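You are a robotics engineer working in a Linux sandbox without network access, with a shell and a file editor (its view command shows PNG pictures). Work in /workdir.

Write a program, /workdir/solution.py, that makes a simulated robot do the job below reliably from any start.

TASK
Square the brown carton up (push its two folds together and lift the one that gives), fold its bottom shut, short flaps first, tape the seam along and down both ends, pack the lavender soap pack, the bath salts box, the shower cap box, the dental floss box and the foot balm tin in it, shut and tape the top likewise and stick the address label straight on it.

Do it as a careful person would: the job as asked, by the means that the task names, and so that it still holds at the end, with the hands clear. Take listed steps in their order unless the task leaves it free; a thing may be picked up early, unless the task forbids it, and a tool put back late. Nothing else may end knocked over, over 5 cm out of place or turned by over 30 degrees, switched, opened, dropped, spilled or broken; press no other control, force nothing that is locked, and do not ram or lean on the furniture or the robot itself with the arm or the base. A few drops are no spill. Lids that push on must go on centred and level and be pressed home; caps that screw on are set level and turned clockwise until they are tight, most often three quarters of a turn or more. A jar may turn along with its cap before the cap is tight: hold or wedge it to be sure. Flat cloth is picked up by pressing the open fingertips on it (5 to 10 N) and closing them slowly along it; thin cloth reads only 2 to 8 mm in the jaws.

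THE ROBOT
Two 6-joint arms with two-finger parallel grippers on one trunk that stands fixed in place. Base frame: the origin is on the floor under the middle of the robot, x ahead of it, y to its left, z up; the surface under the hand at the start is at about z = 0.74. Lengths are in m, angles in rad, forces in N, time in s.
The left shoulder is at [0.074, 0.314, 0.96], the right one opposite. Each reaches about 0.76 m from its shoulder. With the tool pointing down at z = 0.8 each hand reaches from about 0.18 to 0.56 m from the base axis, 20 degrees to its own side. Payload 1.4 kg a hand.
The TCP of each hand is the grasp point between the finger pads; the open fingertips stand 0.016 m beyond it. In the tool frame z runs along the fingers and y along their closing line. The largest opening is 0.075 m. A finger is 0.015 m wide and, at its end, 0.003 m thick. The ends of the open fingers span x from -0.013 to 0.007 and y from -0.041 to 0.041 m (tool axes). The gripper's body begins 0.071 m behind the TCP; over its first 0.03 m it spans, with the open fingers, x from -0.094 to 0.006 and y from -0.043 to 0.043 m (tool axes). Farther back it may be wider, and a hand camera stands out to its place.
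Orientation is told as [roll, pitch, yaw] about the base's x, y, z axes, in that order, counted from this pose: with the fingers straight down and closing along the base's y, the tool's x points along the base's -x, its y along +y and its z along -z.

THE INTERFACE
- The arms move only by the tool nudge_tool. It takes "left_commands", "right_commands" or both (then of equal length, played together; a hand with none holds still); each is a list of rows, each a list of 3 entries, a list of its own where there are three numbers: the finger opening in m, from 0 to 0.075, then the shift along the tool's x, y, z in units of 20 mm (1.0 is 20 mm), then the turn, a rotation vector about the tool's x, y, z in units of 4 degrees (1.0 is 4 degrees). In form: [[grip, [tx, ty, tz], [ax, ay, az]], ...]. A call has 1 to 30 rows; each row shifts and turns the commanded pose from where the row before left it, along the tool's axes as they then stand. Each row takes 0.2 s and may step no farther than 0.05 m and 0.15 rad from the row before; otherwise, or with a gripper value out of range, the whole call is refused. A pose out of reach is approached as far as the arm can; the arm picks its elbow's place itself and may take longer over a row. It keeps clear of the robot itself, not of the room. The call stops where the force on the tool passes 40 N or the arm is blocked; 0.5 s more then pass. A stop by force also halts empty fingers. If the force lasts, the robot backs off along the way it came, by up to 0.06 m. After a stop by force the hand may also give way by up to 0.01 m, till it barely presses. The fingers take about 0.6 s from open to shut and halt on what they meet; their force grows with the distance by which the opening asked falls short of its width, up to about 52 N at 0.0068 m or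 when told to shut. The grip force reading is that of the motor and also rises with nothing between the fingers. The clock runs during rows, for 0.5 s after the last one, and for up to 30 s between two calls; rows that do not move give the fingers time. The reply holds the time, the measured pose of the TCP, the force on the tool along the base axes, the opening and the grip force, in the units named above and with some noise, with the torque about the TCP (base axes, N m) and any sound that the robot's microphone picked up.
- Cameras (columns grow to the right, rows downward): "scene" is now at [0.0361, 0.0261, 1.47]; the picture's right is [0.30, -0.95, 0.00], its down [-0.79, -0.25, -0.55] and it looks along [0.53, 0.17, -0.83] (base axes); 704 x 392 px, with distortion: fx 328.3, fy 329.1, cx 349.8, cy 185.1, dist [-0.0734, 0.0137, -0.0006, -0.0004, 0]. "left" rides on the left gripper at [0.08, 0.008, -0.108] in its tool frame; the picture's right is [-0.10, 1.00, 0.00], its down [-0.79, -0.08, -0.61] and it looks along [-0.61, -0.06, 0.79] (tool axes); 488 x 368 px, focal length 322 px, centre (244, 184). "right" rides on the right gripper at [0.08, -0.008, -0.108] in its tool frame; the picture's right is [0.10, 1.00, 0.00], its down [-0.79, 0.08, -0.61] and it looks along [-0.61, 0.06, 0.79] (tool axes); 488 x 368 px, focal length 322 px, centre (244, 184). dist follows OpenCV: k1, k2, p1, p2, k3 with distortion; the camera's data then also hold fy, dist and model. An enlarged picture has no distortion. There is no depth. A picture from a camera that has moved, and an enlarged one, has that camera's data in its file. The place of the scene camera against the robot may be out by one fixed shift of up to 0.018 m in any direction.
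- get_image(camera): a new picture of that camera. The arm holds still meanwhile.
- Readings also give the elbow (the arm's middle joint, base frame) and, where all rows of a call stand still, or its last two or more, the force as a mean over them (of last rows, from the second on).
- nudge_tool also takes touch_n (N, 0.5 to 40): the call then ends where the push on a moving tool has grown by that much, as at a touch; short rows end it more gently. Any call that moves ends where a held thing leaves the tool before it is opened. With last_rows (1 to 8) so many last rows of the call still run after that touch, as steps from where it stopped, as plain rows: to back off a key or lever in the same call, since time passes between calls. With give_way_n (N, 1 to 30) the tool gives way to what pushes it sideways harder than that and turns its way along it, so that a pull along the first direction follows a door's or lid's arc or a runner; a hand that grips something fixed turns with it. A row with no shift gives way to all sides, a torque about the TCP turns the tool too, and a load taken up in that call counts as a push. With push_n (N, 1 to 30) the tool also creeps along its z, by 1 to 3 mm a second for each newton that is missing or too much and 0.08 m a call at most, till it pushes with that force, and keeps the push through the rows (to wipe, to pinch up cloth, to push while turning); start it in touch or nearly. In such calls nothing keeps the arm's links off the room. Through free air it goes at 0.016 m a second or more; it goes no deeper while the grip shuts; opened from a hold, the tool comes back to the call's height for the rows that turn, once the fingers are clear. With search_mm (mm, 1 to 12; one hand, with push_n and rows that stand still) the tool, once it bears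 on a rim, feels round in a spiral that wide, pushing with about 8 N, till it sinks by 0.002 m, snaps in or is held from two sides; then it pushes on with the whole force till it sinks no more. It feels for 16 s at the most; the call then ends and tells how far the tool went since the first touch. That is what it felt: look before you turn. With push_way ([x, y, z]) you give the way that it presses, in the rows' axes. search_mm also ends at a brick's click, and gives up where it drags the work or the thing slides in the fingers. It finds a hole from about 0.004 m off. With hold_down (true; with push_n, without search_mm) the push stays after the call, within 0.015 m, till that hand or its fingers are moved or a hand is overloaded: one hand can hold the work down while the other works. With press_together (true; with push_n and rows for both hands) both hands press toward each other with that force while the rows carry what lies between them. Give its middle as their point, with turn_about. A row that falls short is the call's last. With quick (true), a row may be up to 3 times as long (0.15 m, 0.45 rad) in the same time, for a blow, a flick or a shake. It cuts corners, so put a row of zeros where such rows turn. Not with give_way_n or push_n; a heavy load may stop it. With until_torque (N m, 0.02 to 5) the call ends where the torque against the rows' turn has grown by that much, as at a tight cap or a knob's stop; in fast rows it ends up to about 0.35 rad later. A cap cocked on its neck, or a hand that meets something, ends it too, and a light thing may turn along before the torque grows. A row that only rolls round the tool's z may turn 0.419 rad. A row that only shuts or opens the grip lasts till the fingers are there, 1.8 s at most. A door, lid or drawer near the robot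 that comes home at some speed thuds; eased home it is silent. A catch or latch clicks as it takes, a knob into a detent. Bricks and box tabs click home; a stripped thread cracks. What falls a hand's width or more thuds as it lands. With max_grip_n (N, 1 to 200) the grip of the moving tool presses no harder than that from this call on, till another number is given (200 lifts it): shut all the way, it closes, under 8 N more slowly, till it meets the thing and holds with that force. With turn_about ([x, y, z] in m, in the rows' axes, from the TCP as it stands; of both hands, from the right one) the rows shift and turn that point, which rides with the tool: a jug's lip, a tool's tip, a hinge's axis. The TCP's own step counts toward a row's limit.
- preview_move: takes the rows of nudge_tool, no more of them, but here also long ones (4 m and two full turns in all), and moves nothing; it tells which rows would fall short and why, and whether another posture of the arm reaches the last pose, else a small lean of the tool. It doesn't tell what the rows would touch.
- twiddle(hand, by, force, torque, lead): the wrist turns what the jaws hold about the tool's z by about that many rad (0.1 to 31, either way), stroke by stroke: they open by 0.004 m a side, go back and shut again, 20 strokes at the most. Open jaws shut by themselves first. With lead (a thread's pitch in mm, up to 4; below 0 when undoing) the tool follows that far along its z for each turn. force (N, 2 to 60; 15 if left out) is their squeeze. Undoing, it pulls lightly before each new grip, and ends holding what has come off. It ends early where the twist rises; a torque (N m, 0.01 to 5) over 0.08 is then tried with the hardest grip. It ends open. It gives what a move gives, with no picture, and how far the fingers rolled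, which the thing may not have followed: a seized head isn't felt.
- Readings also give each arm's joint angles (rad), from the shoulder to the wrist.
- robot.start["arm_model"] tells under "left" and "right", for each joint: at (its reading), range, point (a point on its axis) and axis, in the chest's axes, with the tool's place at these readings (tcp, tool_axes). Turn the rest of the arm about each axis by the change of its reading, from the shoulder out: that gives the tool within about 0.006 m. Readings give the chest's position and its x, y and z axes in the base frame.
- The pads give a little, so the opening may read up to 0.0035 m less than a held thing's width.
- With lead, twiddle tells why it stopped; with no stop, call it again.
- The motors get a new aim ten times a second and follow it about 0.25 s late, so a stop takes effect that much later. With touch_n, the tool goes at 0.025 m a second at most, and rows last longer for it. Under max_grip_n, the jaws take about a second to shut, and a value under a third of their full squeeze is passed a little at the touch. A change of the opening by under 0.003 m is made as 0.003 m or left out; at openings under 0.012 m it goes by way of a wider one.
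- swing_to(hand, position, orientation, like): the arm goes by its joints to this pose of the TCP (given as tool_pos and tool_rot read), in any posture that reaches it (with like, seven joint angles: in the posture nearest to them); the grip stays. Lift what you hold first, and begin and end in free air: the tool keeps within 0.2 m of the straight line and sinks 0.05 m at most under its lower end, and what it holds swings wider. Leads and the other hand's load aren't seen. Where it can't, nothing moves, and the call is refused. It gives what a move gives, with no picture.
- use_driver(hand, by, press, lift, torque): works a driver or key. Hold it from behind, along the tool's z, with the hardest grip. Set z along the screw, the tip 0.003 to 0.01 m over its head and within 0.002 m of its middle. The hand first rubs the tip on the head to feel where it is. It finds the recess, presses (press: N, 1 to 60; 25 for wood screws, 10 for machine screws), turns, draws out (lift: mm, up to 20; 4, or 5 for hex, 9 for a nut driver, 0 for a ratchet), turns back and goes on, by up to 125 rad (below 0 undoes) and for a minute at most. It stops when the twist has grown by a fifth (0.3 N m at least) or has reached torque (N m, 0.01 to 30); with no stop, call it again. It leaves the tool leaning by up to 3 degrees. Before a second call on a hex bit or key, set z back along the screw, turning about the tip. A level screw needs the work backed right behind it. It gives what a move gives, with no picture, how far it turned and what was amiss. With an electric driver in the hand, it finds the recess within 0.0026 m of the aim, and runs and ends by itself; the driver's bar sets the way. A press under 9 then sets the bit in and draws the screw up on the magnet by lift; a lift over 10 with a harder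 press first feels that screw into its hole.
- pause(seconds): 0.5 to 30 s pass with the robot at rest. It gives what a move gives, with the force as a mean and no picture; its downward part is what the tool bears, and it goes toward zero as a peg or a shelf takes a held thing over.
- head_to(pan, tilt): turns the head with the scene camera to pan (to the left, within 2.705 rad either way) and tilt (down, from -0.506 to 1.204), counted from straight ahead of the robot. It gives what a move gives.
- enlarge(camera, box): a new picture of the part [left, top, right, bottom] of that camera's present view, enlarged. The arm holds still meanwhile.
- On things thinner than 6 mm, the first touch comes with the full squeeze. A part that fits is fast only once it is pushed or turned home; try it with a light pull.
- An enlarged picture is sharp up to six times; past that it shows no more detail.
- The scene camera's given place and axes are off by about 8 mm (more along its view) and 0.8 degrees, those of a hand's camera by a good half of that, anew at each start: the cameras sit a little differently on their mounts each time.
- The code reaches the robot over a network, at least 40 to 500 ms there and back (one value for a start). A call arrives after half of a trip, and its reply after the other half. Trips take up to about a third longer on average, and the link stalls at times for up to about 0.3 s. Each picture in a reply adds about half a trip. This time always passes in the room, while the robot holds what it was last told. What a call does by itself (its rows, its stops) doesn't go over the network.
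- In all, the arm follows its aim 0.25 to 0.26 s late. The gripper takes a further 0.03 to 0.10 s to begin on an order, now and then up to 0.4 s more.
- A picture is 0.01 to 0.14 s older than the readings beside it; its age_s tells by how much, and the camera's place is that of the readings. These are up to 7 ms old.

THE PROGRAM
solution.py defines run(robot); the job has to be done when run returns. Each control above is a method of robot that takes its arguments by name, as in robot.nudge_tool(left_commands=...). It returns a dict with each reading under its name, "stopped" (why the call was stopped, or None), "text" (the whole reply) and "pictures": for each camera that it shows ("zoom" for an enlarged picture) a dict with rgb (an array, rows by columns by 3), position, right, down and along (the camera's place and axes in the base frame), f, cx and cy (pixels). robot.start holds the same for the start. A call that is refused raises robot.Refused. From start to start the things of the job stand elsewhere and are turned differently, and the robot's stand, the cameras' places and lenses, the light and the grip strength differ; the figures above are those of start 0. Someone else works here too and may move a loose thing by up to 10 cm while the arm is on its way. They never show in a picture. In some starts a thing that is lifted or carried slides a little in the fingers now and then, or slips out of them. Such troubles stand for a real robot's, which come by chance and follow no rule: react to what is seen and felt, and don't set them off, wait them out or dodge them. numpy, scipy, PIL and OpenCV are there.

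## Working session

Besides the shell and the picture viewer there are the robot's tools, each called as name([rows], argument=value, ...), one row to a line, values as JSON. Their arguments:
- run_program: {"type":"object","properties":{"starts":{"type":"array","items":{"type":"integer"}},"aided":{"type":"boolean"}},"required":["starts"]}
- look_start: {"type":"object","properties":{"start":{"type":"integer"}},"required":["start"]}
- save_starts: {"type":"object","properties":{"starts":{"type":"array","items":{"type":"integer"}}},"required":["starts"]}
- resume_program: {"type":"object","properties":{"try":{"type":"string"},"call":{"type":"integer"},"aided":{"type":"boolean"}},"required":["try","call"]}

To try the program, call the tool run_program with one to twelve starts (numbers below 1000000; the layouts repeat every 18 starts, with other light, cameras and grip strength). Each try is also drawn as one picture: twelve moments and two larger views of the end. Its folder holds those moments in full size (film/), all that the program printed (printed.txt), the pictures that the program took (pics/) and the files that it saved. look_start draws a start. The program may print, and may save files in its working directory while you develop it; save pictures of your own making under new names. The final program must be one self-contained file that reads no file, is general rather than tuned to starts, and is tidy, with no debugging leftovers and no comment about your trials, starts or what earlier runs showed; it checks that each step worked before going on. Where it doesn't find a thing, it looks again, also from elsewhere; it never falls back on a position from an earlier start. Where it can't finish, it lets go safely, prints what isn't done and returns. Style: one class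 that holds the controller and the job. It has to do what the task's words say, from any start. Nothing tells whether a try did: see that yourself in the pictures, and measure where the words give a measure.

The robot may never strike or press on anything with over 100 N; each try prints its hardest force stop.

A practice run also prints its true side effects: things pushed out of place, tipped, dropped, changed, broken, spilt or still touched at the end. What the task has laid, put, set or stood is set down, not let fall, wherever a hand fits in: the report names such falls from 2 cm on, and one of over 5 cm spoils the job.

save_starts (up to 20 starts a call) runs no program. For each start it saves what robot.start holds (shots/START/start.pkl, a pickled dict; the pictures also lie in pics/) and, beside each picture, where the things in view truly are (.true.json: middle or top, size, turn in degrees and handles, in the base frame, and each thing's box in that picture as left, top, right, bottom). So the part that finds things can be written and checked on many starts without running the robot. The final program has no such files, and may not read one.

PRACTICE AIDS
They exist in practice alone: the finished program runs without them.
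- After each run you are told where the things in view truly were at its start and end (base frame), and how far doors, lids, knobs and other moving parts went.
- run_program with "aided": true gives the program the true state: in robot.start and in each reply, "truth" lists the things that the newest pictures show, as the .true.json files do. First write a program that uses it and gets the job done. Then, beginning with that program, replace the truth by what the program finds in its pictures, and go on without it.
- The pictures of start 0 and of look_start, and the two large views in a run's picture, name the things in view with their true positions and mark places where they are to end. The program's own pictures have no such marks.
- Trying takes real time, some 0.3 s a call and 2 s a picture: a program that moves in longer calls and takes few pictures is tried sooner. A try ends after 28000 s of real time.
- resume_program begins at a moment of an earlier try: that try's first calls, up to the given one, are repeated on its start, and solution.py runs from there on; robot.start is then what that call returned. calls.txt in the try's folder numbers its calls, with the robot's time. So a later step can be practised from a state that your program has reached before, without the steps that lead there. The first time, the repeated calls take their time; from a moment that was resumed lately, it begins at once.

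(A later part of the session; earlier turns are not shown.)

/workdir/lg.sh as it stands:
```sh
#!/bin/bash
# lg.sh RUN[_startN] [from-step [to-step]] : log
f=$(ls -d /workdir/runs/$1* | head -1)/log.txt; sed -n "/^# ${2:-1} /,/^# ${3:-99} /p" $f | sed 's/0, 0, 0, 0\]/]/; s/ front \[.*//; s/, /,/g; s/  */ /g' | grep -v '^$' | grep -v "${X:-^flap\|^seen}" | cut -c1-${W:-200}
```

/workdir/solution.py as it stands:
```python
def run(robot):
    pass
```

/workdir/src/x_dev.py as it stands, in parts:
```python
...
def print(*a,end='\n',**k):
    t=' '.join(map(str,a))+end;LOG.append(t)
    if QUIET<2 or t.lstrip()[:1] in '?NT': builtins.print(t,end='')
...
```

```bash
cd /workdir && cp /tmp/solution_117.py solution.py && cat src/b_motion.py
```

```text
class Packer:
    """Controls the two arms and does the packing job."""

    def __init__(self, robot):
        self.robot = robot
        self.state = dict(robot.start)
        self.random = np.random.default_rng(0)
        self.room = {'robot': [PLATE, MAST], 'table': [block((-1, -2, 0), (2, 2, TABLE))]}
        self.table, self.overview, self.failures = None, None, 0
        self.rolling, self.sounds, self.bearing = None, [], 0
        self.things, self.homes, self.packed, self.sizes, self.weight = {}, {}, {}, dict(GOODS), 1.0
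        self.carton, self.shear, self.flaps, self.stands = None, FLAT, np.zeros((2, 4)), []
        self.opening = {hand: self.state[hand + '_grip_width'] for hand in HANDS}
        self.carried, self.held, self.load = (dict.fromkeys(HANDS) for _ in range(3))
        self.errors = {'scene': np.zeros(6), 'left': np.zeros(12), 'right': np.zeros(12)}
        self.mounts = {hand: inv(self.read_pose(hand)) @ camera_pose(self.state['pictures'][hand]) for hand in HANDS}
        self.trims = {hand: np.zeros(6) for hand in HANDS}
        self.aim, self.command, self.lead = {}, {}, {hand: np.zeros(6) for hand in HANDS}
        for hand in HANDS:
            self.restart(hand)

    # ---------------------------------------------------------------- arm control

    def read_pose(self, hand):
        axes = Rotation.from_euler('xyz', self.state[hand + '_tool_rot']).as_matrix() @ DOWN
        return pose(self.state[hand + '_tool_pos'], axes)

    def joint_error(self, hand):
        """How far the links truly stand from what the motors read: fixed offsets and the first joint's play."""
        return self.errors[hand][:6] + self.trims[hand] - vec(0.6 * self.lead[hand][0], 0, 0, 0, 0, 0)

    def trim(self, hand, errors):
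        """Sets the further joint errors that hold in the present posture."""
        self.aim[hand], self.trims[hand] = self.aim[hand] + errors - self.trims[hand], errors

    def joints(self, hand):
        return inverse(hand, self.read_pose(hand))[0] + self.joint_error(hand)

    def tool(self, hand):
        return forward(hand, self.joints(hand))

    def tip(self, hand):
        return apply(self.tool(hand), Z * TIP)

    def aimed(self, hand):
        return forward(hand, self.aim[hand])

    def force(self, hand, point=Z * TIP):
        """The force on a point of the tool, from how far each joint is bent away from its command."""
        q = inverse(hand, self.read_pose(hand))[0]
        points, axes, tcp, R = chain(hand, q)
        bent = q - inverse(hand, self.command[hand])[0] + self.lead[hand] + bend_for(hand, q, self.load[hand])
        levers = np.cross(axes, tcp + R @ point - points) / (STIFFNESS * FRICTION_LEAD)[:, None]
        return np.linalg.lstsq(levers, bent / FRICTION_LEAD, rcond=None)[0]

    def restart(self, hand):
        """Takes the measured pose as the commanded one, as the robot does after a stop."""
        self.command[hand] = self.read_pose(hand)
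        self.aim[hand], self.lead[hand] = self.joints(hand), np.zeros(6)

    def synchronise(self, hand):
        """Tells the robot the commanded pose outright, since rows only add to it. The hand has to be in free air."""
        T = self.command[hand]
        angles = Rotation.from_matrix(T[:3, :3] @ DOWN).as_euler('xyz')
        self.state.update(self.robot.swing_to(hand=hand, position=place(T).tolist(), orientation=angles.tolist(),
                                              like=self.state[hand + '_joint angles']))

    def rows_for(self, hand, steps):
        """Rows for steps of (joint angles, opening, force to push with), with friction and load fed forward."""
        rows = []
        for q, opening, push in steps:
            change = q - self.aim[hand]
            self.lead[hand] = np.clip(self.lead[hand] + 6 * change, -FRICTION_LEAD, FRICTION_LEAD)
            bend = bend_for(hand, q, push) + bend_for(hand, q, self.load[hand])
            motors = q - self.joint_error(hand) + self.lead[hand] + bend
            goal = forward(hand, np.clip(motors, Q_MIN + 0.01, Q_MAX - 0.01))
            parts = []
            for T in line(self.command[hand], goal, 0.049, 0.148):
                step = inv(self.command[hand]) @ T
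                parts.append([float(np.clip(opening, 0, OPEN)), (step[:3, 3] / 0.02).tolist(),
                              (rotvec(step[:3, :3]) / (4 * DEG)).tolist()])
                self.command[hand] = T
            rows.append(parts)
            self.aim[hand], self.opening[hand] = q, opening
        return rows

    def play(self, steps, **options):
        """Plays joint steps for one hand or both together."""
        count = max(map(len, steps.values()))
        parts = {hand: self.rows_for(hand, s + s[-1:] * (count - len(s))) for hand, s in steps.items()}
        self.dcheck()
        rows = {hand: [] for hand in steps}
        for k in range(count):
            longest = max(len(parts[hand][k]) for hand in steps)
            for hand in steps:
                part = parts[hand][k]
                rows[hand] += part + [[part[-1][0], [0, 0, 0], [0, 0, 0]]] * (longest - len(part))
        for first in range(0, max(map(len, rows.values())), 30):
            commands = {hand + '_commands': r[first:first + 30] for hand, r in rows.items()}
            self.state.update(self.robot.nudge_tool(**commands, **options))
            self.dwatch()
            if self.state['stopped']:
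                for hand in HANDS:
                    self.restart(hand)
                raise Trouble(f"the arm was stopped: {self.state['stopped']}")

    def steps(self, hand, poses, opening=None, push=None):
        q, margin = inverse(hand, np.array(poses))
        if margin.min() < -0.15:
            raise Trouble(f'the {hand} hand cannot reach that far')
        pushes = push if np.ndim(push) == 2 else [push] * len(q)
        return [(one, self.opening[hand] if opening is None else opening, push) for one, push in zip(q, pushes)]

    def follow(self, hand, poses, opening=None, push=None, **options):
        self.play({hand: self.steps(hand, poses, opening, push)}, **options)

    def grip(self, hand, opening, **options):
        self.follow(hand, [self.aimed(hand)] * 2, opening, **options)

    def move(self, hand, goal, step=0.02, opening=None, push=None, **options):
        """Moves one hand in a straight line."""
        self.follow(hand, line(self.aimed(hand), goal, step), opening, push, **options)

    # ---------------------------------------------------------------- way finding

    def clearance(self, hand, q, ignore=(), opening=None, other=True, more=(), held=None):
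        """Least distance of the arm at joint angles (..., 6) from the room, from more blocks and from the other arm."""
        centres, radii = arm_balls(hand, q, self.opening[hand] if opening is None else opening,
                                   self.held[hand] if held is None else held)
        centres, least = centres.astype(np.float32), np.full(centres.shape[:-2], 1.0)
        if 'tips' in ignore:
            centres, radii = np.delete(centres, FINGERTIPS, -2), np.delete(radii, FINGERTIPS)
        for name, blocks in {**self.room, 'more': more}.items():
            first = 4 if name == 'robot' else 0
            for obstacle in () if name in ignore else blocks:
                least = np.minimum(least, (block_distance(obstacle, centres[..., first:, :]) - radii[first:]).min(-1))
        guards = apply(forward(hand, q - self.errors[hand][:6]), GUARDS[:, :3])
        for obstacle in GUARDED:
            least = np.minimum(least, (block_distance(obstacle, guards) - GUARDS[:, 3]).min(-1))
        least = np.minimum(least, ball_gap(centres[..., 16:, :], radii[16:], centres[..., :10, :], radii[:10]) + 0.01)
        if other is not False:
            mate = OTHER[hand]
            theirs = arm_balls(mate, self.aim[mate] if other is True else other, self.opening[mate], self.held[mate])
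            least = np.minimum(least, ball_gap(centres, radii, *theirs) - 0.01)
        return least

    def rate(self, hand, ways, ignore=('tips',), push=None, **options):
        """How much room each of some ways (..., poses, 4, 4) leaves: to obstacles, and to joint limits (a tenth)."""
        q, margin = inverse(hand, ways)
        room = np.minimum(margin / 10, self.clearance(hand, q, ignore, **options))
        if push is not None:
            q = q + bend_for(hand, q, push)
            limits = np.minimum(q - Q_MIN, Q_MAX - q).min(-1) / 10
            options.update(more=(), held=np.empty((0, 4)))
            room = np.minimum(np.minimum(room, limits), self.clearance(hand, q, set(self.room) - {'robot'}, **options))
        return room.min(-1)

    def free_space(self, points, ignore=()):
        """How far points (..., poses, n, 3) stay from the things on the table."""
        return np.min([block_distance(obstacle, points).min((-1, -2)) for name, blocks in self.room.items()
                       for obstacle in blocks if name != 'table' and name not in ignore], 0)

    def search(self, rating, ranges, enough=-np.inf):
        """The numbers within their ranges that rate best, and that rate. It tries anew while that is not enough.

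        Clouds of random trials move toward their best members and shrink; the worse half is dropped now and then.
        """
        low, high = np.array(ranges, float).T
        best, best_rate = None, -np.inf

        def rated(trials):
            nonlocal best, best_rate
            numbers = low + trials.reshape(-1, len(low)) * (high - low)
            rates = rating(*numbers.T[..., None])
            if rates.max() > best_rate:
                best, best_rate = numbers[rates.argmax()], rates.max()
            return rates.reshape(trials.shape[:-1])

        for _ in range(3):
            trials = self.random.random((3, 192, len(low)))
            middles = np.vstack(trials)[np.argsort(-np.concatenate([rated(part) for part in trials]))[:12], None]
            spreads = np.full(middles.shape, 0.18)
            for k in range(6 + len(low)):
                size = 192 // len(middles)
                trials = np.clip(middles + spreads * self.random.normal(size=(len(middles), size, len(low))), 0, 1)
                rates = rated(trials)
                elite = np.take_along_axis(trials, np.argsort(-rates)[:, :size // 5, None], 1)
                weights = np.log((size // 5 + 0.5) / np.arange(1, size // 5 + 1))[None]
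                weights /= weights.sum()
                spreads = np.sqrt(0.6 * spreads ** 2 + 0.4 * weights @ (elite - middles) ** 2)
                middles = weights @ elite
                if (k + 1) % (2 + len(low) // 6) == 0:
                    kept = np.argsort(-rates.max(1))[:max(len(middles) // 2, 1)]
                    middles, spreads = middles[kept], spreads[kept]
            if best_rate >= enough:
                break
        return best, best_rate

    def demand(self, rate, purpose):
        if rate < -0.006:
            raise Trouble(f'there is no room to {purpose}')

    def way_out(self, hand, q, ignore):
        """Joint angles that lead as directly as can be from a tight place to where there is room."""
        way = [q]
        while len(way) < 7 and (room := self.clearance(hand, way[-1], ignore)) < 0.03:
            trials = way[-1] + vec(0.015, 0.03, 0.045)[:, None, None] * unit(self.random.normal(size=(400, 6))) / SWEEPS
            within = np.minimum(trials - Q_MIN, Q_MAX - trials).min(-1) > 0.02
            gains = (self.clearance(hand, trials, ignore) - room) * within / vec(1, 2, 3)[:, None]
            best = gains.min(0).argmax()
            if gains[:, best].min() < 0.0008:
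                break
            way.append(trials[-1, best])
        return way

    def plan(self, hand, start, goal, ignore=(), gap=0.025):
        """A way through joint space that keeps clear of everything (two trees grown toward each other)."""
        ends = np.array([start, goal])
        end_gaps = np.minimum(self.clearance(hand, ends, ignore), gap) - 0.002

        def free(a, b):
            count = int(np.abs((b - a) * SWEEPS).max() / 0.02) + 2
            q = np.linspace(a, b, count)
            away = np.abs((q[:, None] - ends) * SWEEPS).max(-1)
            needed = np.minimum((end_gaps + 0.08 * away).min(-1), gap)
            return all((self.clearance(hand, q[i::3], ignore) >= needed[i::3]).all() for i in range(min(3, count)))

        if free(start, goal):
            return [start, goal]
        trees = [([start], [None]), ([goal], [None])]
        low = np.maximum(ends.min(0) - 0.9, Q_MIN + vec(.1, .1, .5, .1, .1, .1))
        high = np.minimum(ends.max(0) + 0.9, Q_MAX - 0.1)

        def nearest(tree, q):
            return int(np.linalg.norm((np.array(tree[0]) - q) * SWEEPS, axis=1).argmin())

        def branch(tree, i):
            return [] if i is None else branch(tree, tree[1][i]) + [tree[0][i]]

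        for attempt in range(1500):
            tree, mate = trees[attempt % 2], trees[1 - attempt % 2]
            wish = self.random.uniform(low, high)
            i = nearest(tree, wish)
            reach = wish - tree[0][i]
            new = tree[0][i] + reach * min(1, self.random.uniform(0.05, 0.4) / np.linalg.norm(reach * SWEEPS))
            if not free(tree[0][i], new):
                continue
            tree[0].append(new)
            tree[1].append(i)
            j = nearest(mate, new)
            if free(new, mate[0][j]):
                way = branch(tree, len(tree[0]) - 1) + branch(mate, j)[::-1]
                way = way[::-1] if attempt % 2 else way
                for _ in range(25):
                    if len(way) > 2:
                        a, b = sorted(self.random.choice(len(way) - 1, 2, replace=False))
                        p, q = (way[k] + (way[k + 1] - way[k]) * self.random.random() for k in (a, b))
                        if free(p, q):
                            way = way[:a + 1] + [p, q] + way[b + 1:]
                return way
        if gap < 0.005:
            raise Trouble(f'there is no free way for the {hand} arm')
        return self.plan(hand, start, goal, ignore, gap / 2)

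    def travel(self, hand, goal, opening=None, ignore=(), pace=1.0):
        """Takes the hand to a pose through free air."""
        q, margin = inverse(hand, goal)
        if margin < -0.1:
            raise Trouble(f'the {hand} hand cannot reach that far')
        q, opening = np.clip(q, Q_MIN + 0.02, Q_MAX - 0.02), self.opening[hand] if opening is None else opening
        self.trim(hand, np.zeros(6))
        for _ in range(3):
            self.opening[hand] = max(opening, self.opening[hand])
            self.room['carton'] = self.panels()
            try:
                out, back = self.way_out(hand, self.aim[hand], ignore), self.way_out(hand, q, ignore)
                way = out[:-1] + self.plan(hand, out[-1], back[-1], ignore) + back[-2::-1]
            finally:
                del self.room['carton']
            fine = np.vstack([np.linspace(a, b, 40) for a, b in zip(way, way[1:])])
            _, _, tcp, R = chain(hand, fine)
            rows = np.r_[0, np.cumsum(np.maximum(np.linalg.norm(np.diff(tcp, axis=0), axis=1) / 0.04,
                                                 np.linalg.norm(np.diff(R, axis=0), axis=(1, 2)) / 0.18))] / pace
            marks = rows[-1] - np.r_[np.linspace(rows[-1], 1, int(rows[-1]) + 1)[1:], 0.4, 0.1, 0]
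            path = np.column_stack([np.interp(marks, rows, column) for column in fine.T])
            self.play({hand: [(one, opening, None) for one in path]})
            miss = np.abs((self.joints(hand) - q) / FRICTION_LEAD).max()
            print('~', r1((self.joints(hand) - q) / FRICTION_LEAD, 1), end='') if miss > 2.5 else 0
            if miss < 9:
                if miss > 3.5:
                    with suppress(self.robot.Refused):
                        self.synchronise(hand)
                    print('~~', r1((self.joints(hand) - q) / FRICTION_LEAD, 1), end='')
                return
            print('?desync', hand, r1(self.joints(hand) - q))
            self.restart(hand)
            self.synchronise(hand)
        raise Trouble(f'the {hand} arm does not follow its command')
```

```bash
cd /workdir && cat src/c_vision.py
```

```text
    # ---------------------------------------------------------------- pictures

    def camera_of(self, picture, errors=None):
        """Where a picture's camera truly was, given the errors of the joints and of the mounts."""
        errors, hand = self.errors if errors is None else errors, picture['hand']
        if hand is None:
            T = picture['given']
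            return pose(T[:3, 3] + errors['scene'][:3], from_rotvec(errors['scene'][3:]) @ T[:3, :3])
        return forward(hand, picture['joints'] + errors[hand][..., :6]) @ picture['given'] @ pose(errors[hand][..., 6:9], from_rotvec(errors[hand][..., 9:]))

    def prepare(self, raw, hand):
        picture = {key: raw[key] for key in ('f', 'cx', 'cy')}
        rgb = balanced(raw['rgb'])
        picture.update(rgb=rgb, hand=hand, given=camera_pose(raw), card=card_map(rgb), warm=rgb[..., 0] - rgb[..., 2])
        if hand:
            picture['joints'] = self.joints(hand) - self.errors[hand][:6]
            picture['given'] = inv(self.read_pose(hand)) @ picture['given']
        picture['pose'] = self.camera_of(picture)
        clear = np.pad(np.ones(np.array(rgb.shape[:2]) - 2, np.float32), 1)
        for arm in HANDS:
            centres, radii = arm_balls(arm, self.joints(arm), self.state[arm + '_grip_width'], self.held[arm])
            seen = apply(inv(picture['pose']), centres)
            margin = np.where(seen[:, 2] < 0.2, 0.008 - 0.9 * radii, 0.005) if arm == hand else 0.009
            sizes = (radii + margin) * np.linalg.norm(seen, axis=1) / seen[:, 2] ** 2
            discs = project(picture, centres)[:, None] + picture['f'] * sizes[:, None, None] * ring(0, 0, 0, 1, 12)[:, :2]
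            for group in LIMBS[5 * (arm == hand):] + [[i] for i in range(LIMBS[-1][-1] + 1, len(radii))]:
                group = [i for i in group if seen[i, 2] > max(radii[i], 0.45 * np.linalg.norm(seen[i]))]
                if group:
                    hull = cv2.convexHull(np.clip(discs[group].reshape(-1, 2), -9999, 9999).astype(np.int32))
                    cv2.fillConvexPoly(clear, hull, 0)
        if hand is None:
            cv2.fillConvexPoly(clear, cv2.convexHull(project(picture, corners_of([PLATE])).astype(np.int32)), 0)
        picture['clear'] = clear
        return picture

    def hand_picture(self, hand):
        self.state.update(self.robot.get_image(camera=hand))
        return self.prepare(self.state['pictures'][hand], hand)

    def turn_head(self, pan):
        self.state.update(self.robot.head_to(pan=float(pan), tilt=1.0))
        raw = self.robot.get_image(camera='scene')['pictures']['scene']
        self.overview = self.prepare(raw, None)

    def scene_picture(self, point=None, radius=0.25):
        """An undistorted picture of the scene camera: all of it, or what lies round a point."""
        size = vec(*self.overview['rgb'].shape[1::-1])
        middle, half = size / 2, size / 2
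        if point is not None:
            distance = np.linalg.norm(point - self.overview['pose'][:3, 3])
            half = np.minimum(self.overview['f'] * radius / distance * vec(1.3, 1), half)
            middle = np.clip(project(self.overview, point), half, size - half)
        box = [int(v) for v in np.r_[middle - half, middle + half]]
        self.state.update(self.robot.enlarge(camera='scene', box=box))
        return self.prepare(self.state['pictures']['zoom'], None)

    def fit_outline(self, pictures, model, x, spread, reaches, cameras=None, first=None):
        """Fits x so that the outline of the blocks model(x) lies on the edges of card in the pictures.

        spread is the expected error of x; first may be a better x to begin with.
        Gives x and, for each picture, the share of the outline that was found.
        """
        guess, spread = np.array(x, float), np.array(spread, float)
        scaled, shares = ((guess if first is None else first) - guess) / spread, [0] * len(pictures)

        def views(x):
            return [{**p, 'pose': cameras(p, x)} for p in pictures] if cameras else pictures

        for reach in reaches:
            x = guess + scaled * spread
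            blocks, found = model(x), []
            for k, picture in enumerate(views(x)):
                numbers, points, normals, pixels = outline(picture, blocks)
                offsets, good = find_edges(picture, pixels, normals, reach)
                visible = sample(picture['clear'], pixels[:, None] + normals[:, None] * vec(-4, 4)[:, None]).min(1)
                shares[k] = (good & (np.abs(offsets) < 2)).sum() / max((visible > 0.99).sum(), 20)
                found.append([a[good] for a in (numbers, points, normals, pixels + normals * offsets[:, None])])
            width = max(1.0, reach / 4)

            def residuals(scaled):
                x = guess + scaled * spread
                frames, parts = np.array([T for T, _ in model(x)]), [scaled]
                for picture, (numbers, points, normals, targets) in zip(views(x), found):
                    world = np.einsum('nij,nj->ni', frames[numbers, :3, :3], points) + frames[numbers, :3, 3]
                    miss = ((project(picture, world) - targets) * normals).sum(1) / width
                    parts.append(0.4 * np.sign(miss) * np.sqrt(np.log1p(miss ** 2)))
                return np.concatenate(parts)

            scaled = least_squares(residuals, scaled, max_nfev=8, diff_step=None).x
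        return guess + scaled * spread, shares

    def survey(self, pictures, shift=(0.01, 0.01, 0), turn=(0, 0, 4), shear=0, flaps=0, reaches=(20, 12, 6, 3, 3)):
        """Corrects the carton's place, turn (base axes), shear and flaps, each known to within the given spread.

        Gives for each picture the share of the carton's outline that it shows.
        """
        spread = np.r_[shift, turn, shear, (np.zeros((2, 4)) + flaps).ravel()]
        free, known = spread > 0, np.r_[np.zeros(6), self.shear, self.flaps.ravel()]

        def state(x):
            full = known.copy()
            full[free] = x
            frame = pose(place(self.carton) + full[:3], from_rotvec(full[3:6] * DEG) @ self.carton[:3, :3])
            return frame, full[6], full[7:].reshape(2, 4)

        def model(x):
            frame, *shape = state(x)
            return placed(frame, carton_panels(*shape))

        x, shares = self.fit_outline(pictures, model, known[free], spread[free], reaches)
        self.carton, self.shear, self.flaps = state(x)
        print('!survey', r1(place(self.carton)), r1([yaw_of(self.carton), self.shear], 1), r1(self.flaps, 1), r1(shares, 100),'front',r1(place(self.carton@wall_frame(self.shear,0)@moved(0,-CARD/2,0))))
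        return shares

    def read_flaps(self, picture, leeway=180):
        """Corrects the upper flaps' angles by the flutes that show in their free edges. Tells of which flaps they show."""
        light, shown = np.where(picture['clear'] > 0, np.log(picture['rgb'].mean(2) + 8), np.nan), np.zeros(4, bool)
        brown = cv2.dilate(picture['card'], np.ones((5, 5)))
        for wall, expected in enumerate(self.flaps[UPPER]):
            trials, half = np.arange(-70, (70, 100)[wall % 2]), (LENGTH, WIDTH)[wall % 2] / 2 - 0.012
            points = apply(self.carton @ flap_frame(self.shear, wall, trials), vec(np.arange(-half, half, 0.001), 0, FLAP))
            edge, card = (sample(image, project(picture, points), np.nan) for image in (light, brown))
            ripple = np.abs(edge[:, :-8] + edge[:, 8:] - 2 * edge[:, 4:-4]) * card[:, 4:-4]
            away = np.abs(trials - expected)
            ripple = np.nanmedian(np.pad(ripple, ((0, 0), (0, 15))), 1) * (away < leeway) / (1 + away / 200)
            shown[wall] = ripple.max() > 0.36
            self.flaps[UPPER, wall] = trials[ripple.argmax()] if shown[wall] else expected
            print('!ripple' * (wall == 0), f'{trials[ripple.argmax()]}({ripple.max() * 100:.0f})', end='\n' * (wall == 3))
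        return shown

    def confirm(self):
        """Makes sure that the carton is still where it is thought to be. Gives the picture."""
        before, picture = self.carton, self.scene_picture(place(self.carton), 0.24)
        if self.survey([picture], (0.006, 0.006, 0), (0, 0, 3))[0] < 0.55:
            self.carton = before
            raise Trouble('the carton has been moved')
        return picture

    # ---------------------------------------------------------------- calibration

    def looking(self, hand, point, azimuth, tilt, spin, distance):
        """The tool pose from which the hand's camera sees a point above the fingers, looking in a given way."""
        camera = pose(point) @ leaning(azimuth, tilt, spin) @ moved(0, 0, TIP - distance) @ spun(X, -14)
        return camera @ inv(self.mounts[hand])

    def viewpoints(self, hand, point, count, tilt=50):
        """Well spread joint angles from which the hand's camera sees a point above the fingers."""
        draw = self.random.uniform((-130, 0, 0, 0.34), (130, tilt, 360, 0.44), (600, 4)).T
        q, margin = inverse(hand, self.looking(hand, point, *draw))
        q = q[margin > 0.15]
        q = q[self.clearance(hand, q, more=self.panels()) > 0.05]
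        chosen = [self.aim[hand]]
        while len(chosen) <= min(count, len(q)):
            chosen.append(q[np.linalg.norm((q[:, None] - chosen) * vec(2, 2, 2, 1, 1, 0.6), axis=2).min(1).argmax()])
        return sorted(chosen[1:], key=lambda one: one[5])

    def rough_errors(self, pictures, spread):
        """The further joint errors with which the carton's outline best parts card from the rest in a hand's pictures."""
        hand, panels, views = pictures[0]['hand'], self.panels(), []
        for picture in pictures:
            numbers, points, normals, _ = outline(picture, panels, 0.008)
            points = np.array([apply(panels[number][0], point) for number, point in zip(numbers, points)]).reshape(-1, 3)
            views.append((picture, np.where(picture['clear'] > 0, picture['card'], np.nan), points, normals))

        def rating(*errors):
            errors, total = np.hstack(errors), 0
            for picture, card, points, normals in views:
                camera = self.camera_of(picture, {hand: self.errors[hand] + np.pad(errors, ((0, 0), (0, 6)))})
                pixels = project({**picture, 'pose': camera}, points)
                steps = [sample(card, pixels - gap * normals, np.nan) - sample(card, pixels + gap * normals, np.nan)
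                         for gap in (3, 8, 20)]
                total += np.nansum(steps, (0, 2)) / (np.isfinite(steps).sum((0, 2)) + 30)
            return total - 0.015 * ((errors / spread) ** 2).sum(1)

        return self.search(rating, np.outer(spread, (-3, 3)))[0]

    def calibrate(self):
        """Finds the errors of the joints and of the cameras from pictures of the flat carton. Tells whether they agree."""
        middle, panels = place(self.carton), carton_panels(FLAT)
        pictures = [self.scene_picture(middle, 0.24)]
        for hand in HANDS:
            views = self.viewpoints(hand, middle, 6)
            if len(views) < 3:
                raise Trouble(f'the {hand} hand has no view of the carton')
            for q in views:
                self.travel(hand, forward(hand, q))
                pictures.append(self.hand_picture(hand))
            self.park(hand)
        pictures.append(self.scene_picture(middle, 0.24))

        def errors(x):
            return {'scene': x[3:9], 'left': x[9:21], 'right': x[21:33]}

        def model(x):
            return placed(lying(*x[:3]), panels)

        guess = np.r_[middle[:2], yaw_of(self.carton), np.zeros(30)]
        first = np.concatenate([guess[:3], self.errors['scene']] + [
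            self.errors[hand] + np.r_[self.rough_errors([p for p in pictures if p['hand'] == hand], ARM_ERRORS[:6]), np.zeros(6)]
            for hand in HANDS])
        x, shares = self.fit_outline(pictures, model, guess, np.r_[0.03, 0.03, 3, [0.008] * 6, ARM_ERRORS, ARM_ERRORS],
                                     (24, 16, 10, 6, 4, 3), lambda p, x: self.camera_of(p, errors(x)), first)
        print('!cal', r1(shares, 100), r1(x[:2]), round(x[2], 1), r1(x[3:]))
        for hand in HANDS:
            self.aim[hand] = self.aim[hand] + errors(x)[hand][:6] - self.errors[hand][:6]
        self.carton, self.errors = lying(*x[:3]), errors(x)
        self.overview['pose'] = self.camera_of(self.overview)
        agreeing = [picture['hand'] for picture, share in zip(pictures, shares) if share > 0.6]
        return agreeing.count(None) == 2 and min(map(agreeing.count, HANDS)) >= 3

    def park(self, *hands):
        for hand in hands:
            rest = moved(0.25, 0.42 * SIDE[hand], 1.0) @ leaning(25 * SIDE[hand], 5)
            if np.linalg.norm(place(self.aimed(hand)) - place(rest)) > 0.02:
                self.travel(hand, rest)
                self.synchronise(hand)

    def look_over(self, flaps=4, shear=3):
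        """Takes both arms out of the view and finds the standing carton anew: near where it was, else anywhere.

        Its flaps and its shear may have changed by about so many degrees, and shut flaps may have sprung open.
        """
        def survey(spread):
            return self.survey([picture], (0.012, 0.012, 0), (0, 0, 5), shear, spread * (self.flaps < 75) * [[1], [0]],
                               (30, 20, 12, 6, 3, 3))[0]

        self.park(*HANDS)
        before, foot, shut = (self.carton, self.shear, self.flaps), flat_pose(*self.carton[:2, 3], 0), self.is_shut()
        shape = apply(inv(foot), corners_of(self.panels()))
        for attempt in range(3):
            picture = self.scene_picture(place(self.carton), 0.24 + 0.06 * attempt)
            T = self.locate('carton', picture, shape) if attempt else foot
            if T is not None:
                self.carton = flat_pose(*T[:2, 3], wrap(yaw_of(T), 180)) @ inv(foot) @ self.carton
                survey(flaps)
                shown = self.read_flaps(picture)
                if shut and (attempt == 2 or shown[::2].any()):
                    self.flaps[UPPER, ::2] = 55
                share = survey(np.where(shown, 1.5, flaps))
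                self.read_flaps(picture)
                self.rep('seen',0)
                if share > 0.7:
                    return
            print('?look again', self.misfit)
            self.carton, self.shear, self.flaps = before
        raise Trouble('the carton does not stand as it should')
```

```bash
cd /workdir && W=170 X='^seen\|^\[ \|^!ripple\|^!survey' ./lg.sh 117_start13 2>/dev/null | awk '/^# 8/,0' | head -90; python3 - <<'E'
from PIL import Image
im=Image.open('/workdir/runs/117_start13/film.png');print(im.size)
E
```

```text
# 8 packing the lavender soap pack t=632 cpu=76
!here [ 159.994 28.252 -41.111 164.939 0. -157.944] [11]
MOVED brown carton [0,-4,0,0,3] spread_flaps:2449 pack:2509
spread l[121,1,84]F[-6,0,1]w0.0 r[-127,-7,89]F[5,-1,2]w0.0 C[420,-169,793]y-147t90 LTF=-21.3 RTF=-20.3 
spread l[76,0,143]F[0,0,-1]w0.0 r[-78,1,146]F[0,0,-2]w0.0 C[420,-168,792]y-148t90 LTF=-8.6 RTF=-5.9 
!here [0.01] [1]
!there [ 0.373 -0.155 29.147 0.779] [5]
!drag 1 [8] right 0 [ 0. -1. 12.14] [373,-155,29] [0]
!glance right [1,-1,1] [-1,0,1,0] [8,93]
flap l[169,519,207]F[0,0,-1]w0.0 r[2,-77,98]F[0,0,-1]w2.6 C[420,-168,792]y-147t90 LTF=-8.6 RTF=-5.9 
!here [0.108] [5]
found lavender s [357,73,129] [7,-4,1] 14
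!pack lavender soap pack [175.04 -0.57 19.31 2.12 17.87 1.22 0.01 -0.03 1.05 -0.59] [10]
found lavender l [358,77,128] [8,0,0] 19
? step 8 the arm was stopped: stopped in row 6 (left hand): the held thing left the tool; the commanded pose is now the measured one pack:2532 take:2116 move:805 follow:7
!in None 0 False ([-104,-236,29],-64.0,90)
!in left 0 False ([-104,-236,29],-64.0,90)
~ [0,-1,3,-2,0,-1]!in left 0 False ([-104,-236,29],-64.0,90)
!in left 0 False ([-104,-236,29],-64.0,90)
?face lavender soap pack [50,28,75] [87,87,74,21]
found lavender s [353,97,26] [6,-4,-90] 21
!here [0.991] [5]
found lavender s [354,97,26] [7,-4,-90] 19
!pack lavender soap pack [116.26 -0.36 -14.09 6.51 18. -5.37 -0.03 -0.03 3.54 0.54] [11]
found lavender l [358,97,25] [11,-4,89] 19
MOVED lavender soap pack [0,0,1,-171,0] grip:801 take:2109 pack:2532
over l[19,-7,217]F[0,-1,1]w27.8 r[238,169,250]F[0,0,0]w45.5 C[408,-217,792]y-150t90 LTF=-8.6 
!held err [4,1,-2]
!glance left [-3,-1,-3] [1,0,1,0] [10,70]
!held err [7,1,-5]
!lag [1,0,3]!lag [-1,-3,-2]!lag [-1,0,6]!lag [0,2,5]down l[49,31,34]F[0,0,0]w27.8 r[238,169,250]F[0,0,0]w45.5 C[408,-217,792]y-150t90 
MOVED lavender soap pack [4,-5,-2,-93,-10] pack:2549
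!in None 344 [51,37,75] ([53,32,37],31.0,90)
# 9 packing the bath salts box t=758 cpu=86
!here [0.39] [5]
found bath s [492,61,172] [6,-5,-1] 14
!pack bath salts box [-131.85 -0.6 22.81 5.97 17.9 -5.48 -0.02 -0.03 3.62 0.61] [11]
found bath l [492,63,172] [6,-3,-1] 21
~ [0,-1,4,-1,-1,-1]~~ [0,-1,4,-1,-1,0]over l[-55,-9,212]F[0,1,-3]w44.5 r[238,169,250]F[0,0,0]w45.5 C[408,-217,792]y-150t90 LTF=-8.6 
!held err [5,1,-3]
!glance left [1,0,-3] [1,0,1,0] [7,96]
!held err [3,1,-5]
!lag [2,2,0]!lag [1,0,0]!lag [1,0,-1]!lag [1,1,6]down l[-36,32,38]F[0,-1,1]w44.5 r[238,169,250]F[0,0,0]w45.5 C[408,-217,792]y-150t90 LTF=-8.6 
!in None 547 [-49,34,38] ([-48,29,18],35.0,0)
# 10 packing the shower cap box t=795 cpu=89
!here [0.787] [-77]
!there [ 0.377 -0.122 -142.451 0.093] [8]
!drag 1 [8,8] right 0 [ 0. -1. -0.57] [375,-144,300] [377,-122,-142] [0]
!glance right [0,0,1] [0,1,0,0] [5,92]
flap l[175,563,208]F[0,0,0]w55.4 r[2,-77,96]F[0,0,-2]w2.6 C[407,-216,792]y-150t90 LTF=-8.6 RTF=-5.8 
!here [0.134] [-32]
!there [ 0.381 -0.115 -141.99 0.157] [9]
!drag 1 [8] right 0 [ 0. 1. -0.57] [381,-115,-142] [0]
!glance right [-1,-1,1] [] [4,79]
flap l[-550,184,208]F[0,0,-1]w55.4 r[4,-76,98]F[0,0,-1]w2.6 C[298,-185,792]y121t90 LTF=-8.6 RTF=-5.8 
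!here [0.87] [10]
found shower s [453,253,-111] [7,-5,0] 11
!pack shower cap box [-167.18 -0.6 36.99 0.01 15.69 8.1 -0.01 -0.02 3.25 -0.47] [5]
found shower l [454,252,-112] [8,-6,-1] 26
over l[46,16,212]F[0,0,1]w44.2 r[294,161,252]F[0,0,-1]w23.7 C[326,-52,792]y39t90 LTF=-8.5 RTF=-5.8 
!held err [2,2,-1]
!glance left [-1,0,1] [0,-1,-1,0] [10,89]
!held err [1,2,-1]
!lag [0,4,3]!lag [0,1,3]!lag [0,4,7]!lag [1,5,7]down l[59,40,24]F[0,0,1]w44.2 r[294,161,252]F[0,0,-1]w23.7 C[326,-52,792]y39t90 LTF=-8.5 
!in None 632 [66,40,22] ([69,37,10],40.0,0)
# 11 packing the dental floss box t=880 cpu=102
!here [0.192] [10]
found dental s [297,268,155] [7,-4,0] 18
!pack dental floss box [180. 0.4 -12.15 -5.66 15.95 8.46 0.02 -0.02 0.17 -0.75] [-9]
!shift dental floss box [-84,0,1] [ 0.33 0.33 75.64] [21]
found dental l [299,273,154] [9,1,-1] 22
found dental s [324,330,-104] [8,-5,0] 17
!pack dental floss box [144.93 0.29 22.56 -2.64 13.14 10. 0.01 -0.05 0.81 0.24] [-4]
found dental l [326,334,-104] [10,-1,0] 20
over l[-62,-12,205]F[0,0,1]w44.2 r[294,160,251]F[0,0,-1]w23.7 C[326,-52,792]y39t90 LTF=-8.5 RTF=-5.8 
!held err [-1,1,-3]
!glance left [0,0,-2] [0,0,-1,0] [6,88]
!held err [-2,2,-5]
!lag [-2,2,7]!lag [-1,0,6]!lag [-1,0,9]!lag [0,6,10]down l[-69,42,23]F[0,0,2]w44.2 r[294,160,251]F[0,0,-1]w23.7 C[327,-50,792]y38t90 RTF=-7.5 
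MOVED brown carton [5,1,-1,-1,0] grip:801 release:2128 pack:2548
MOVED lavender soap pack [1,4,0,-60,0] grip:801 release:2128 pack:2548
MOVED lavender soap pack [0,-1,0,61,0] pack:2549
!in None 248 [-64,45,20] ([-69,35,9],-142.0,0)
# 12 packing the foot balm tin t=938 cpu=110
!here [0.845] [10]
found foot s [392,167,15] [7,-5,-87] 15
!pack foot balm tin [-41.37 -0.55 11.98 0.18 14.64 10. -0.01 -0.03 -0.02 -0.71] [4]
found foot l [393,172,15] [8,0,-87] 25
~ [0,1,-5,2,0,0]~~ [0,1,-5,2,0,0]over l[-12,7,210]F[1,-1,2]w48.6 r[296,161,252]F[0,0,-1]w23.7 C[330,-51,792]y38t90 LTF=-8.5 RTF=-6 
!held err [1,2,-5]
(1280, 1000)
```

```bash
cd /workdir && cat src/g_pack.py src/e_fold.py
```

```text
    # ---------------------------------------------------------------- packing the goods

    def spread_flaps(self):
        """Both hands reach into the carton and push its short flaps outward, out of the way of the packing."""
        first = self.flaps[UPPER, 1::2].max()
        start, end, height, angles = FLAP * np.sin(first * DEG) + 0.024, -0.03, 0.042, vec(first, first, -62)

        def ways(carton, inward, heights, *leans):
            return {hand: short_hinge(carton, hand) @ moved(0, inward, heights) @ leaning(*lean)
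                    for hand, lean in zip(HANDS, (leans[:3], leans[3:]))}

        def rating(carton, *leans):
            poses = ways(carton, vec(start, start, end), vec(0.1, height, height), *leans)
            options = dict(ignore=(), opening=0, more=placed(carton, carton_panels(90.0, [[0, angles] * 2, [0] * 4])[4:8]))
            room = np.minimum(self.rate('left', poses['left'], other=inverse('right', poses['right'])[0], **options),
                              self.rate('right', poses['right'], other=False, **options))
            return np.minimum(room, 0.012) - 5e-5 * (leans[1] + leans[4])[:, 0]

        leans = self.arrange(rating, [(-180, 180), (0, 35), (-180, 180)] * 2, 0.004)
        inward, heights = glide([(start, 0.1), (start, height), (end, height), (end, height), (start, height), (start, 0.1)],
                                (5, 10, 15, 6, 4))
        forces = np.r_[np.zeros(8), np.linspace(0, 3.6, 7), np.full(15, 3.6), np.linspace(2, 0, 3), np.zeros(7)]
        poses = ways(self.carton, inward, heights, *leans)
        for hand in HANDS:
            self.travel(hand, poses[hand][-1], 0)
        self.confirm()
        for part in (slice(0, 30), slice(30, 40)):
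            self.play({hand: self.steps(hand, poses[hand][part], push=np.outer(forces[part], short_hinge(self.carton, hand)[:3, :3] @ vec(0, -0.9, -0.4))) for hand in HANDS})
            self.rep('spread', 0.2)
        self.flaps[UPPER, 1::2] = -15
        self.look_over(8)

    def stowing_rate(self, carton, size, spot, along, tilt, *way):
        """The room that the left hand has as it sets one of the goods down in the carton."""
        walls = []
        for wall, half in enumerate([LENGTH / 2, WIDTH / 2] * 2):
            flap = flap_frame(self.shear, wall, self.flaps[UPPER, wall])
            walls += placed(carton, [block((-half, -0.06, -0.05), (half, 0, HINGE[wall % 2]), wall_frame(self.shear, wall)),
                                     block((-half, -0.06, 0), (half, CARD / 2, FLAP), flap)])
        things = way_in(carton, size, spot, vec(0, 0.1, 0.2, 0.32, 0.45, 0.6, 0.8, 1), *way)
        middle, half = box_of(size * (vec(0.8, 0.8, 1) if size[0] == size[1] else 1))
        poses, options = things @ goods_grasp(size, along, tilt), dict(opening=size[1] + 0.01, other=False)
        room = np.min([self.rate('left', poses, {'table', *GOODS}, more=walls, **options),
                       self.rate('left', poses[:, :2], set(self.room), more=placed(carton, self.packed.values()), **options) + 0.004]
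                      + [block_distance(wall, apply(things @ middle, CORNERS * half)).min((-1, -2)) + 0.002 for wall in walls], 0)
        return np.minimum(room, 0.012) - 5e-5 * (np.abs(way[0]) + np.abs(way[1]) + 2 * np.abs(way[2]) + 0.2 * np.abs(way[5]))[:, 0]

    def packing_rate(self, carton, side=None):
        """How well the carton stands for the left arm, with a given side (or either) of it away from that arm."""
        way = place(carton) - vec(0.06, 0.3, 0)
        turn = yaw_of(carton) + 90 * (side or 1) - np.arctan2(way[..., 1], way[..., 0]) / DEG
        askew, rim = np.abs(wrap(turn, 360 if side else 180)), rim_of(carton, vec(0.114, 0.079, 0.05))
        apart = [0.1 * (block_distance(self.room[name][0], rim).min(-1) - 0.02) for name in GOODS if name in self.room]
        reach = np.abs(np.hypot(way[..., 0], way[..., 1]) - 0.475)
        return np.min([0.0005 * (22 - askew), 0.01 - 0.2 * np.maximum(reach - 0.055, 0)] + apart, 0).ravel()

    def picking_rate(self, name, thing, grasp, opening):
        return self.rate('left', around(thing @ grasp), ('table', name), opening=opening, other=False, more=self.panels()[:8])

    def shift(self, name):
        """Takes one of the goods in whatever way there is room for, and sets it down where there is more."""
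        size, thing = self.sizes[name], self.things[name]
        step, carton = 90 if size[0] < 0.065 else 180, placed(self.carton, [self.hull()])[0]

        def rating(turn, askew, tilt, x, y, yaw):
            spot, grasp = flat_pose(x, y, yaw), spun(Z, askew) @ turned_grasp(size, turn, 0, tilt, step)
            points = apply(spot, box_points(size))
            there = np.min([self.picking_rate(name, spot, grasp, OPEN),
                            self.picking_rate(name, spot, turned_grasp(size, 0, 0, 25), OPEN),
                            self.free_space(points, (name,)) - 0.01, block_distance(carton, points).min((-1, -2)) - 0.02,
                            self.on_table(points).min((-1, -2)) - 0.01], 0)
            return (np.minimum(self.picking_rate(name, thing, grasp, OPEN), there).clip(None, 0.015) + 0.2 * there.clip(None, 0.03)
                    - (3e-4 * np.abs(askew) + 2e-5 * np.abs(tilt))[:, 0])

        (turn, askew, tilt, *spot), rate = self.search(
            rating, [(-180, 180), (-15, 15), (-30, 62), (0.25, 0.55), (0, 0.6), (-180, 180)], 0.015)
        print('!shift', name, r1([turn, askew, tilt], 1), np.round(spot, 2), r1([rate]))
        self.demand(rate, f'take the {name}')
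        self.take('left', name, spun(Z, askew) @ turned_grasp(size, turn, 0, tilt, step), OPEN)
        self.lay('left', flat_pose(*spot))
        self.park('left')

    def pack(self, name):
        """Packs a thing in the row along the wall that lies away from the left arm. Each row has a wall of its own."""
        if name in self.packed:
            return
        if self.flaps[UPPER, 1::2].max() > -2:
            self.spread_flaps()
        row = next(row for row in ROWS if name in row)
        side = next((np.sign(T[1, 3]) * (1 if other in row else -1) for other, (T, _) in self.packed.items()), None)
        self.arrange(lambda carton, spare: self.packing_rate(carton + 0 * spare[..., None, None], side), [(0, 1)], 0.004,
                     360 if side else 180)

        def rating(turn, along, tilt, *way):
            picking = self.picking_rate(name, self.things[name], turned_grasp(size, turn, along, tilt), opening)
            stowing = self.stowing_rate(self.carton, size, row[name], along, tilt, *way)
            return np.minimum(stowing, picking - 0.004) + 0.05 * np.minimum(picking, 0.025)

        for attempt in range(3):
            self.find(name)
            size, opening = self.sizes[name], min(self.sizes[name][1] + 0.024, OPEN)
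            ranges = PACKING_RANGES[:2] + [(-35, 35) if size[0] == size[1] else (-8, 8)] + PACKING_RANGES[3:]
            (turn, along, tilt, *way), rate = self.search(rating, [(-180, 180)] + ranges, 0.005)
            print('!pack', name, np.round([turn, along, tilt, *way], 2), r1([rate]))
            if rate > 0.003 - 0.004 * attempt or attempt == 2:
                break
            if rate > self.search(partial(self.stowing_rate, self.carton, size, row[name]), ranges)[1] - 0.003:
                break
            self.shift(name)
        self.demand(rate, f'pack the {name}')
        self.take('left', name, turned_grasp(size, turn, along, tilt), opening)
        shares = np.r_[np.linspace(1, 0.2, 9), 0.13, 0.08, 0.04, 0.015, 0, -0.005]
        poses = way_in(self.carton, size, row[name], shares, *way) @ goods_grasp(size, along, tilt)
        self.travel('left', poses[0])
        self.rep('over', 0, C=floor_of(self.carton)); self.dheld(name)
        self.glance('left'); self.dheld(name)
        for first, last in ((0, 4), (4, 7), (7, 10), (10, 15)):
            self.check_grip('left')
            self.follow('left', poses[first:last])
            lag = np.linalg.norm(place(self.tool('left') - poses[last - 1]))
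            print('!lag', r1(place(inv(floor_of(self.carton)) @ self.tool('left') - inv(floor_of(self.carton)) @ poses[last - 1])), end='')
            if lag > 0.012 * (1 + self.failures):
                self.follow('left', poses[last - 1::-1])
                raise Trouble(f'the hand catches on the carton with the {name}')
        self.rep('down', 0, C=floor_of(self.carton))
        self.load['left'] = None
        self.release('left', min(self.state['left_grip_width'] + 0.011, OPEN))
        self.follow('left', poses[-2::-1])
        if not self.lies_in_carton(name):
            self.find(name)
            raise Trouble(f'the {name} is not in the carton')

    def views_inside(self):
        self.look_over()
        yield self.scene_picture(place(self.carton), 0.18)
        for q in self.viewpoints('left', place(self.carton), 3, 20):
            self.travel('left', forward('left', q))
            yield self.hand_picture('left')

    def lies_in_carton(self, name):
        """Looks for a thing's colour on the carton's floor, and notes the thing as packed where it shows."""
        hue, spread, levels, _ = LOOKS[name]
        points = vec(np.arange(-0.11, 0.11, 0.002)[:, None], np.arange(-0.074, 0.075, 0.002), self.sizes[name][2])
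        for picture in self.views_inside():
            floor, (hues, saturation, _) = floor_of(self.carton), colours(picture['rgb'])
            alike = (np.abs(wrap(hues - hue)) < spread) * (saturation > levels[1]) * picture['clear']
            seen = sample(alike, project(picture, apply(floor, points))) > 0.9
            t = self.truth(name); print('!in', picture['hand'], seen.sum(), seen.any() and r1(points[seen].mean(0)), t and (r1(apply(inv(floor),t['centre'])),t['yaw'],t['tilt']))
            if seen.sum() > 100:
                spot = floor @ moved(*points[seen].mean(0)[:2], 0)
                self.packed[name], = placed(inv(self.carton) @ spot, [box_of(self.sizes[name])])
                self.weight += 0.5
                return True
        return False

    # ---------------------------------------------------------------- folding the flaps

    def folding_rate(self, carton, *tilts):
        panels, first = carton_panels(90.0), min(*self.flaps[UPPER, 1::2], 0)
        around, angles = placed(carton, panels[:5] + panels[6:7]), vec(first, first, 45, 90, 120, 145)
        ways = {hand: raised(folder(carton, hand, angles, *tilts[2 * i:2 * i + 2], 0.025 * np.eye(6)[0])[1], 0.03 * np.eye(6)[0])
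                for i, hand in enumerate(HANDS)}
        room = np.minimum(self.rate('left', ways['left'], opening=FOLD_OPENING, other=inverse('right', ways['right'])[0],
                                    more=around),
                          self.rate('right', ways['right'], opening=FOLD_OPENING, other=False, more=around))
        return np.minimum(room, 0.012) + 0.004 * np.abs(carton[..., 1, 0]).ravel() - 0.004

    def fold_short_flaps(self, peak):
        """Both hands push the short flaps in together, far past level, and hold them till the creases set."""
        choice = self.arrange(self.folding_rate, FOLDING_RANGES, 0.008)
        tilts = dict(zip(HANDS, choice.reshape(2, 2)))
        first = dict(zip(HANDS, self.flaps[UPPER, 1::2][::int(np.sign(self.carton[1, 0]))]))
        now, effort = dict(first), dict.fromkeys(HANDS, FOLD_FORCE)

        def at(hand, angle, gap=0.0):
            return folder(self.carton, hand, angle, *tilts[hand], gap)

        def sweep(angles, sizes):
            steps = {}
            for hand in HANDS:
                flaps, poses = at(hand, angles[hand])
                steps[hand] = self.steps(hand, poses, push=flaps[:, :3, 1] * sizes[hand][:, None])
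            self.play(steps)

        for hand in HANDS:
            self.travel(hand, raised(at(hand, first[hand], 0.025)[1], 0.03), FOLD_OPENING)
        self.confirm()
        self.play({hand: self.steps(hand, raised(at(hand, first[hand], vec(0.025, 0.02, 0.014, 0.008, 0.002))[1],
                                                 vec(0.015, 0, 0, 0, 0))) for hand in HANDS})
        for _ in range(10):
            angles = {hand: np.linspace(angle, min(angle + 28, max(min(now.values()) + 45, first[hand]), peak), 6)[1:]
                      for hand, angle in now.items()}
            sweep(angles, {hand: effort[hand] * np.clip((angles[hand] - first[hand]) / 25, 0, 1) for hand in HANDS})
            for hand in HANDS:
                _, inward, up = apply(inv(short_hinge(self.carton, hand)) @ self.tool(hand), (-0.003, 0, 0.01))
                now[hand] = min(wrap(np.arctan2(inward, up) / DEG - 82) + 90, peak)
                felt = -self.force(hand) @ at(hand, now[hand])[0][:3, 1]
                effort[hand] = np.clip(felt, 0.7 * FOLD_FORCE, 1.6 * FOLD_FORCE)
            self.rep(str(r1(list(now.values()),1)),.2*(_ in(0,2)))
            if min(now.values()) > peak - 5:
                break
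        if min(now.values()) < peak - 20:
            raise Trouble('the short flaps do not fold')
        self.robot.pause(seconds=8)
        self.rep('held',.2)
        rest = rest_after(peak)
        sweep(dict.fromkeys(HANDS, np.linspace(peak, rest - 12, 10)),
              dict.fromkeys(HANDS, FOLD_FORCE * np.linspace(0.6, -0.3, 10).clip(0)))
        self.play({hand: self.steps(hand, raised(at(hand, rest - 12)[1], vec(0.02, 0.04, 0.06))) for hand in HANDS})
        self.flaps[UPPER, 1::2] = rest
        self.look_over(6)
        if self.flaps[UPPER, 1::2].min() < 70:
            raise Trouble('the short flaps do not stay down')

    def crease(self, wall):
        """Grips a long flap near a corner and bends it in, pressing the carton onto the table."""
        def grip(end, side, lean):
            return flap_grip(np.sign(end) * 0.088, GRIP_DEPTH, side, np.sign(end * side) * lean)

        def way(carton, end, side, lean, angle, shares):
            rest = self.flaps[UPPER, wall]
            return carton @ flap_frame(self.shear, wall, rest + (angle - rest) * shares) @ grip(end, side, lean)

        def hand_rate(hand, carton, *choice):
            panels, poses = carton_panels(self.shear, self.flaps), way(carton, *choice, np.linspace(0, 1, 7))
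            opposite, half = panels[6 - wall]
            near = placed(raised(carton, -0.004), panels[:4] + panels[5:8:2]) + [(carton @ opposite, half + 0.005)]
            room = np.minimum(self.rate(hand, poses, (), -8 * Z, opening=0.004, other=False, more=near),
                              self.rate(hand, poses[:, :5:2] @ moved(0, 0, -0.048), (), opening=0.036, other=False))
            return np.minimum(room, 0.006) + 3e-4 * (choice[3][:, 0] - 80) - 1e-5 * np.abs(choice[2][:, 0] - 40)

        def rating(carton, *choice):
            return np.maximum(*(hand_rate(hand, carton, *choice) for hand in HANDS))

        choice = self.arrange(rating, [(-1, 1), (-1, 1), (0, 76), (72, 82)], 0.003, 360)
        hand = max(HANDS, key=lambda hand: hand_rate(hand, self.carton, *choice[:, None, None]))
        self.park(OTHER[hand])
        self.take_flap(hand, way(np.eye(4), *choice, 0.0))
        hinge = apply(inv(grip(*choice[:3])), (np.sign(choice[0]) * 0.088, 0, 0))
        axis = (self.carton @ wall_frame(self.shear, wall))[:3, 0]

        def pushes(presses, torques):
            return np.array([np.r_[-press * Z, hinge, -torque * axis] for press, torque in zip(presses, torques)])

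        shares = np.linspace(0, 1, 16)
        self.follow(hand, way(self.carton, *choice, shares), push=pushes([8] * 16, np.minimum(2 * shares, 0.4)))
        self.robot.pause(seconds=6)
        self.check_flap(hand)
        self.rep('peak',0)
        self.flaps[UPPER, wall], easing = rest_after(choice[3]), np.linspace(0.7, 0, 8)
        self.follow(hand, way(self.carton, *choice, np.linspace(1, 0, 8)), push=pushes(8 * easing, 0.4 * easing))
        self.leave_flap(hand)
        self.look_over(6)
```

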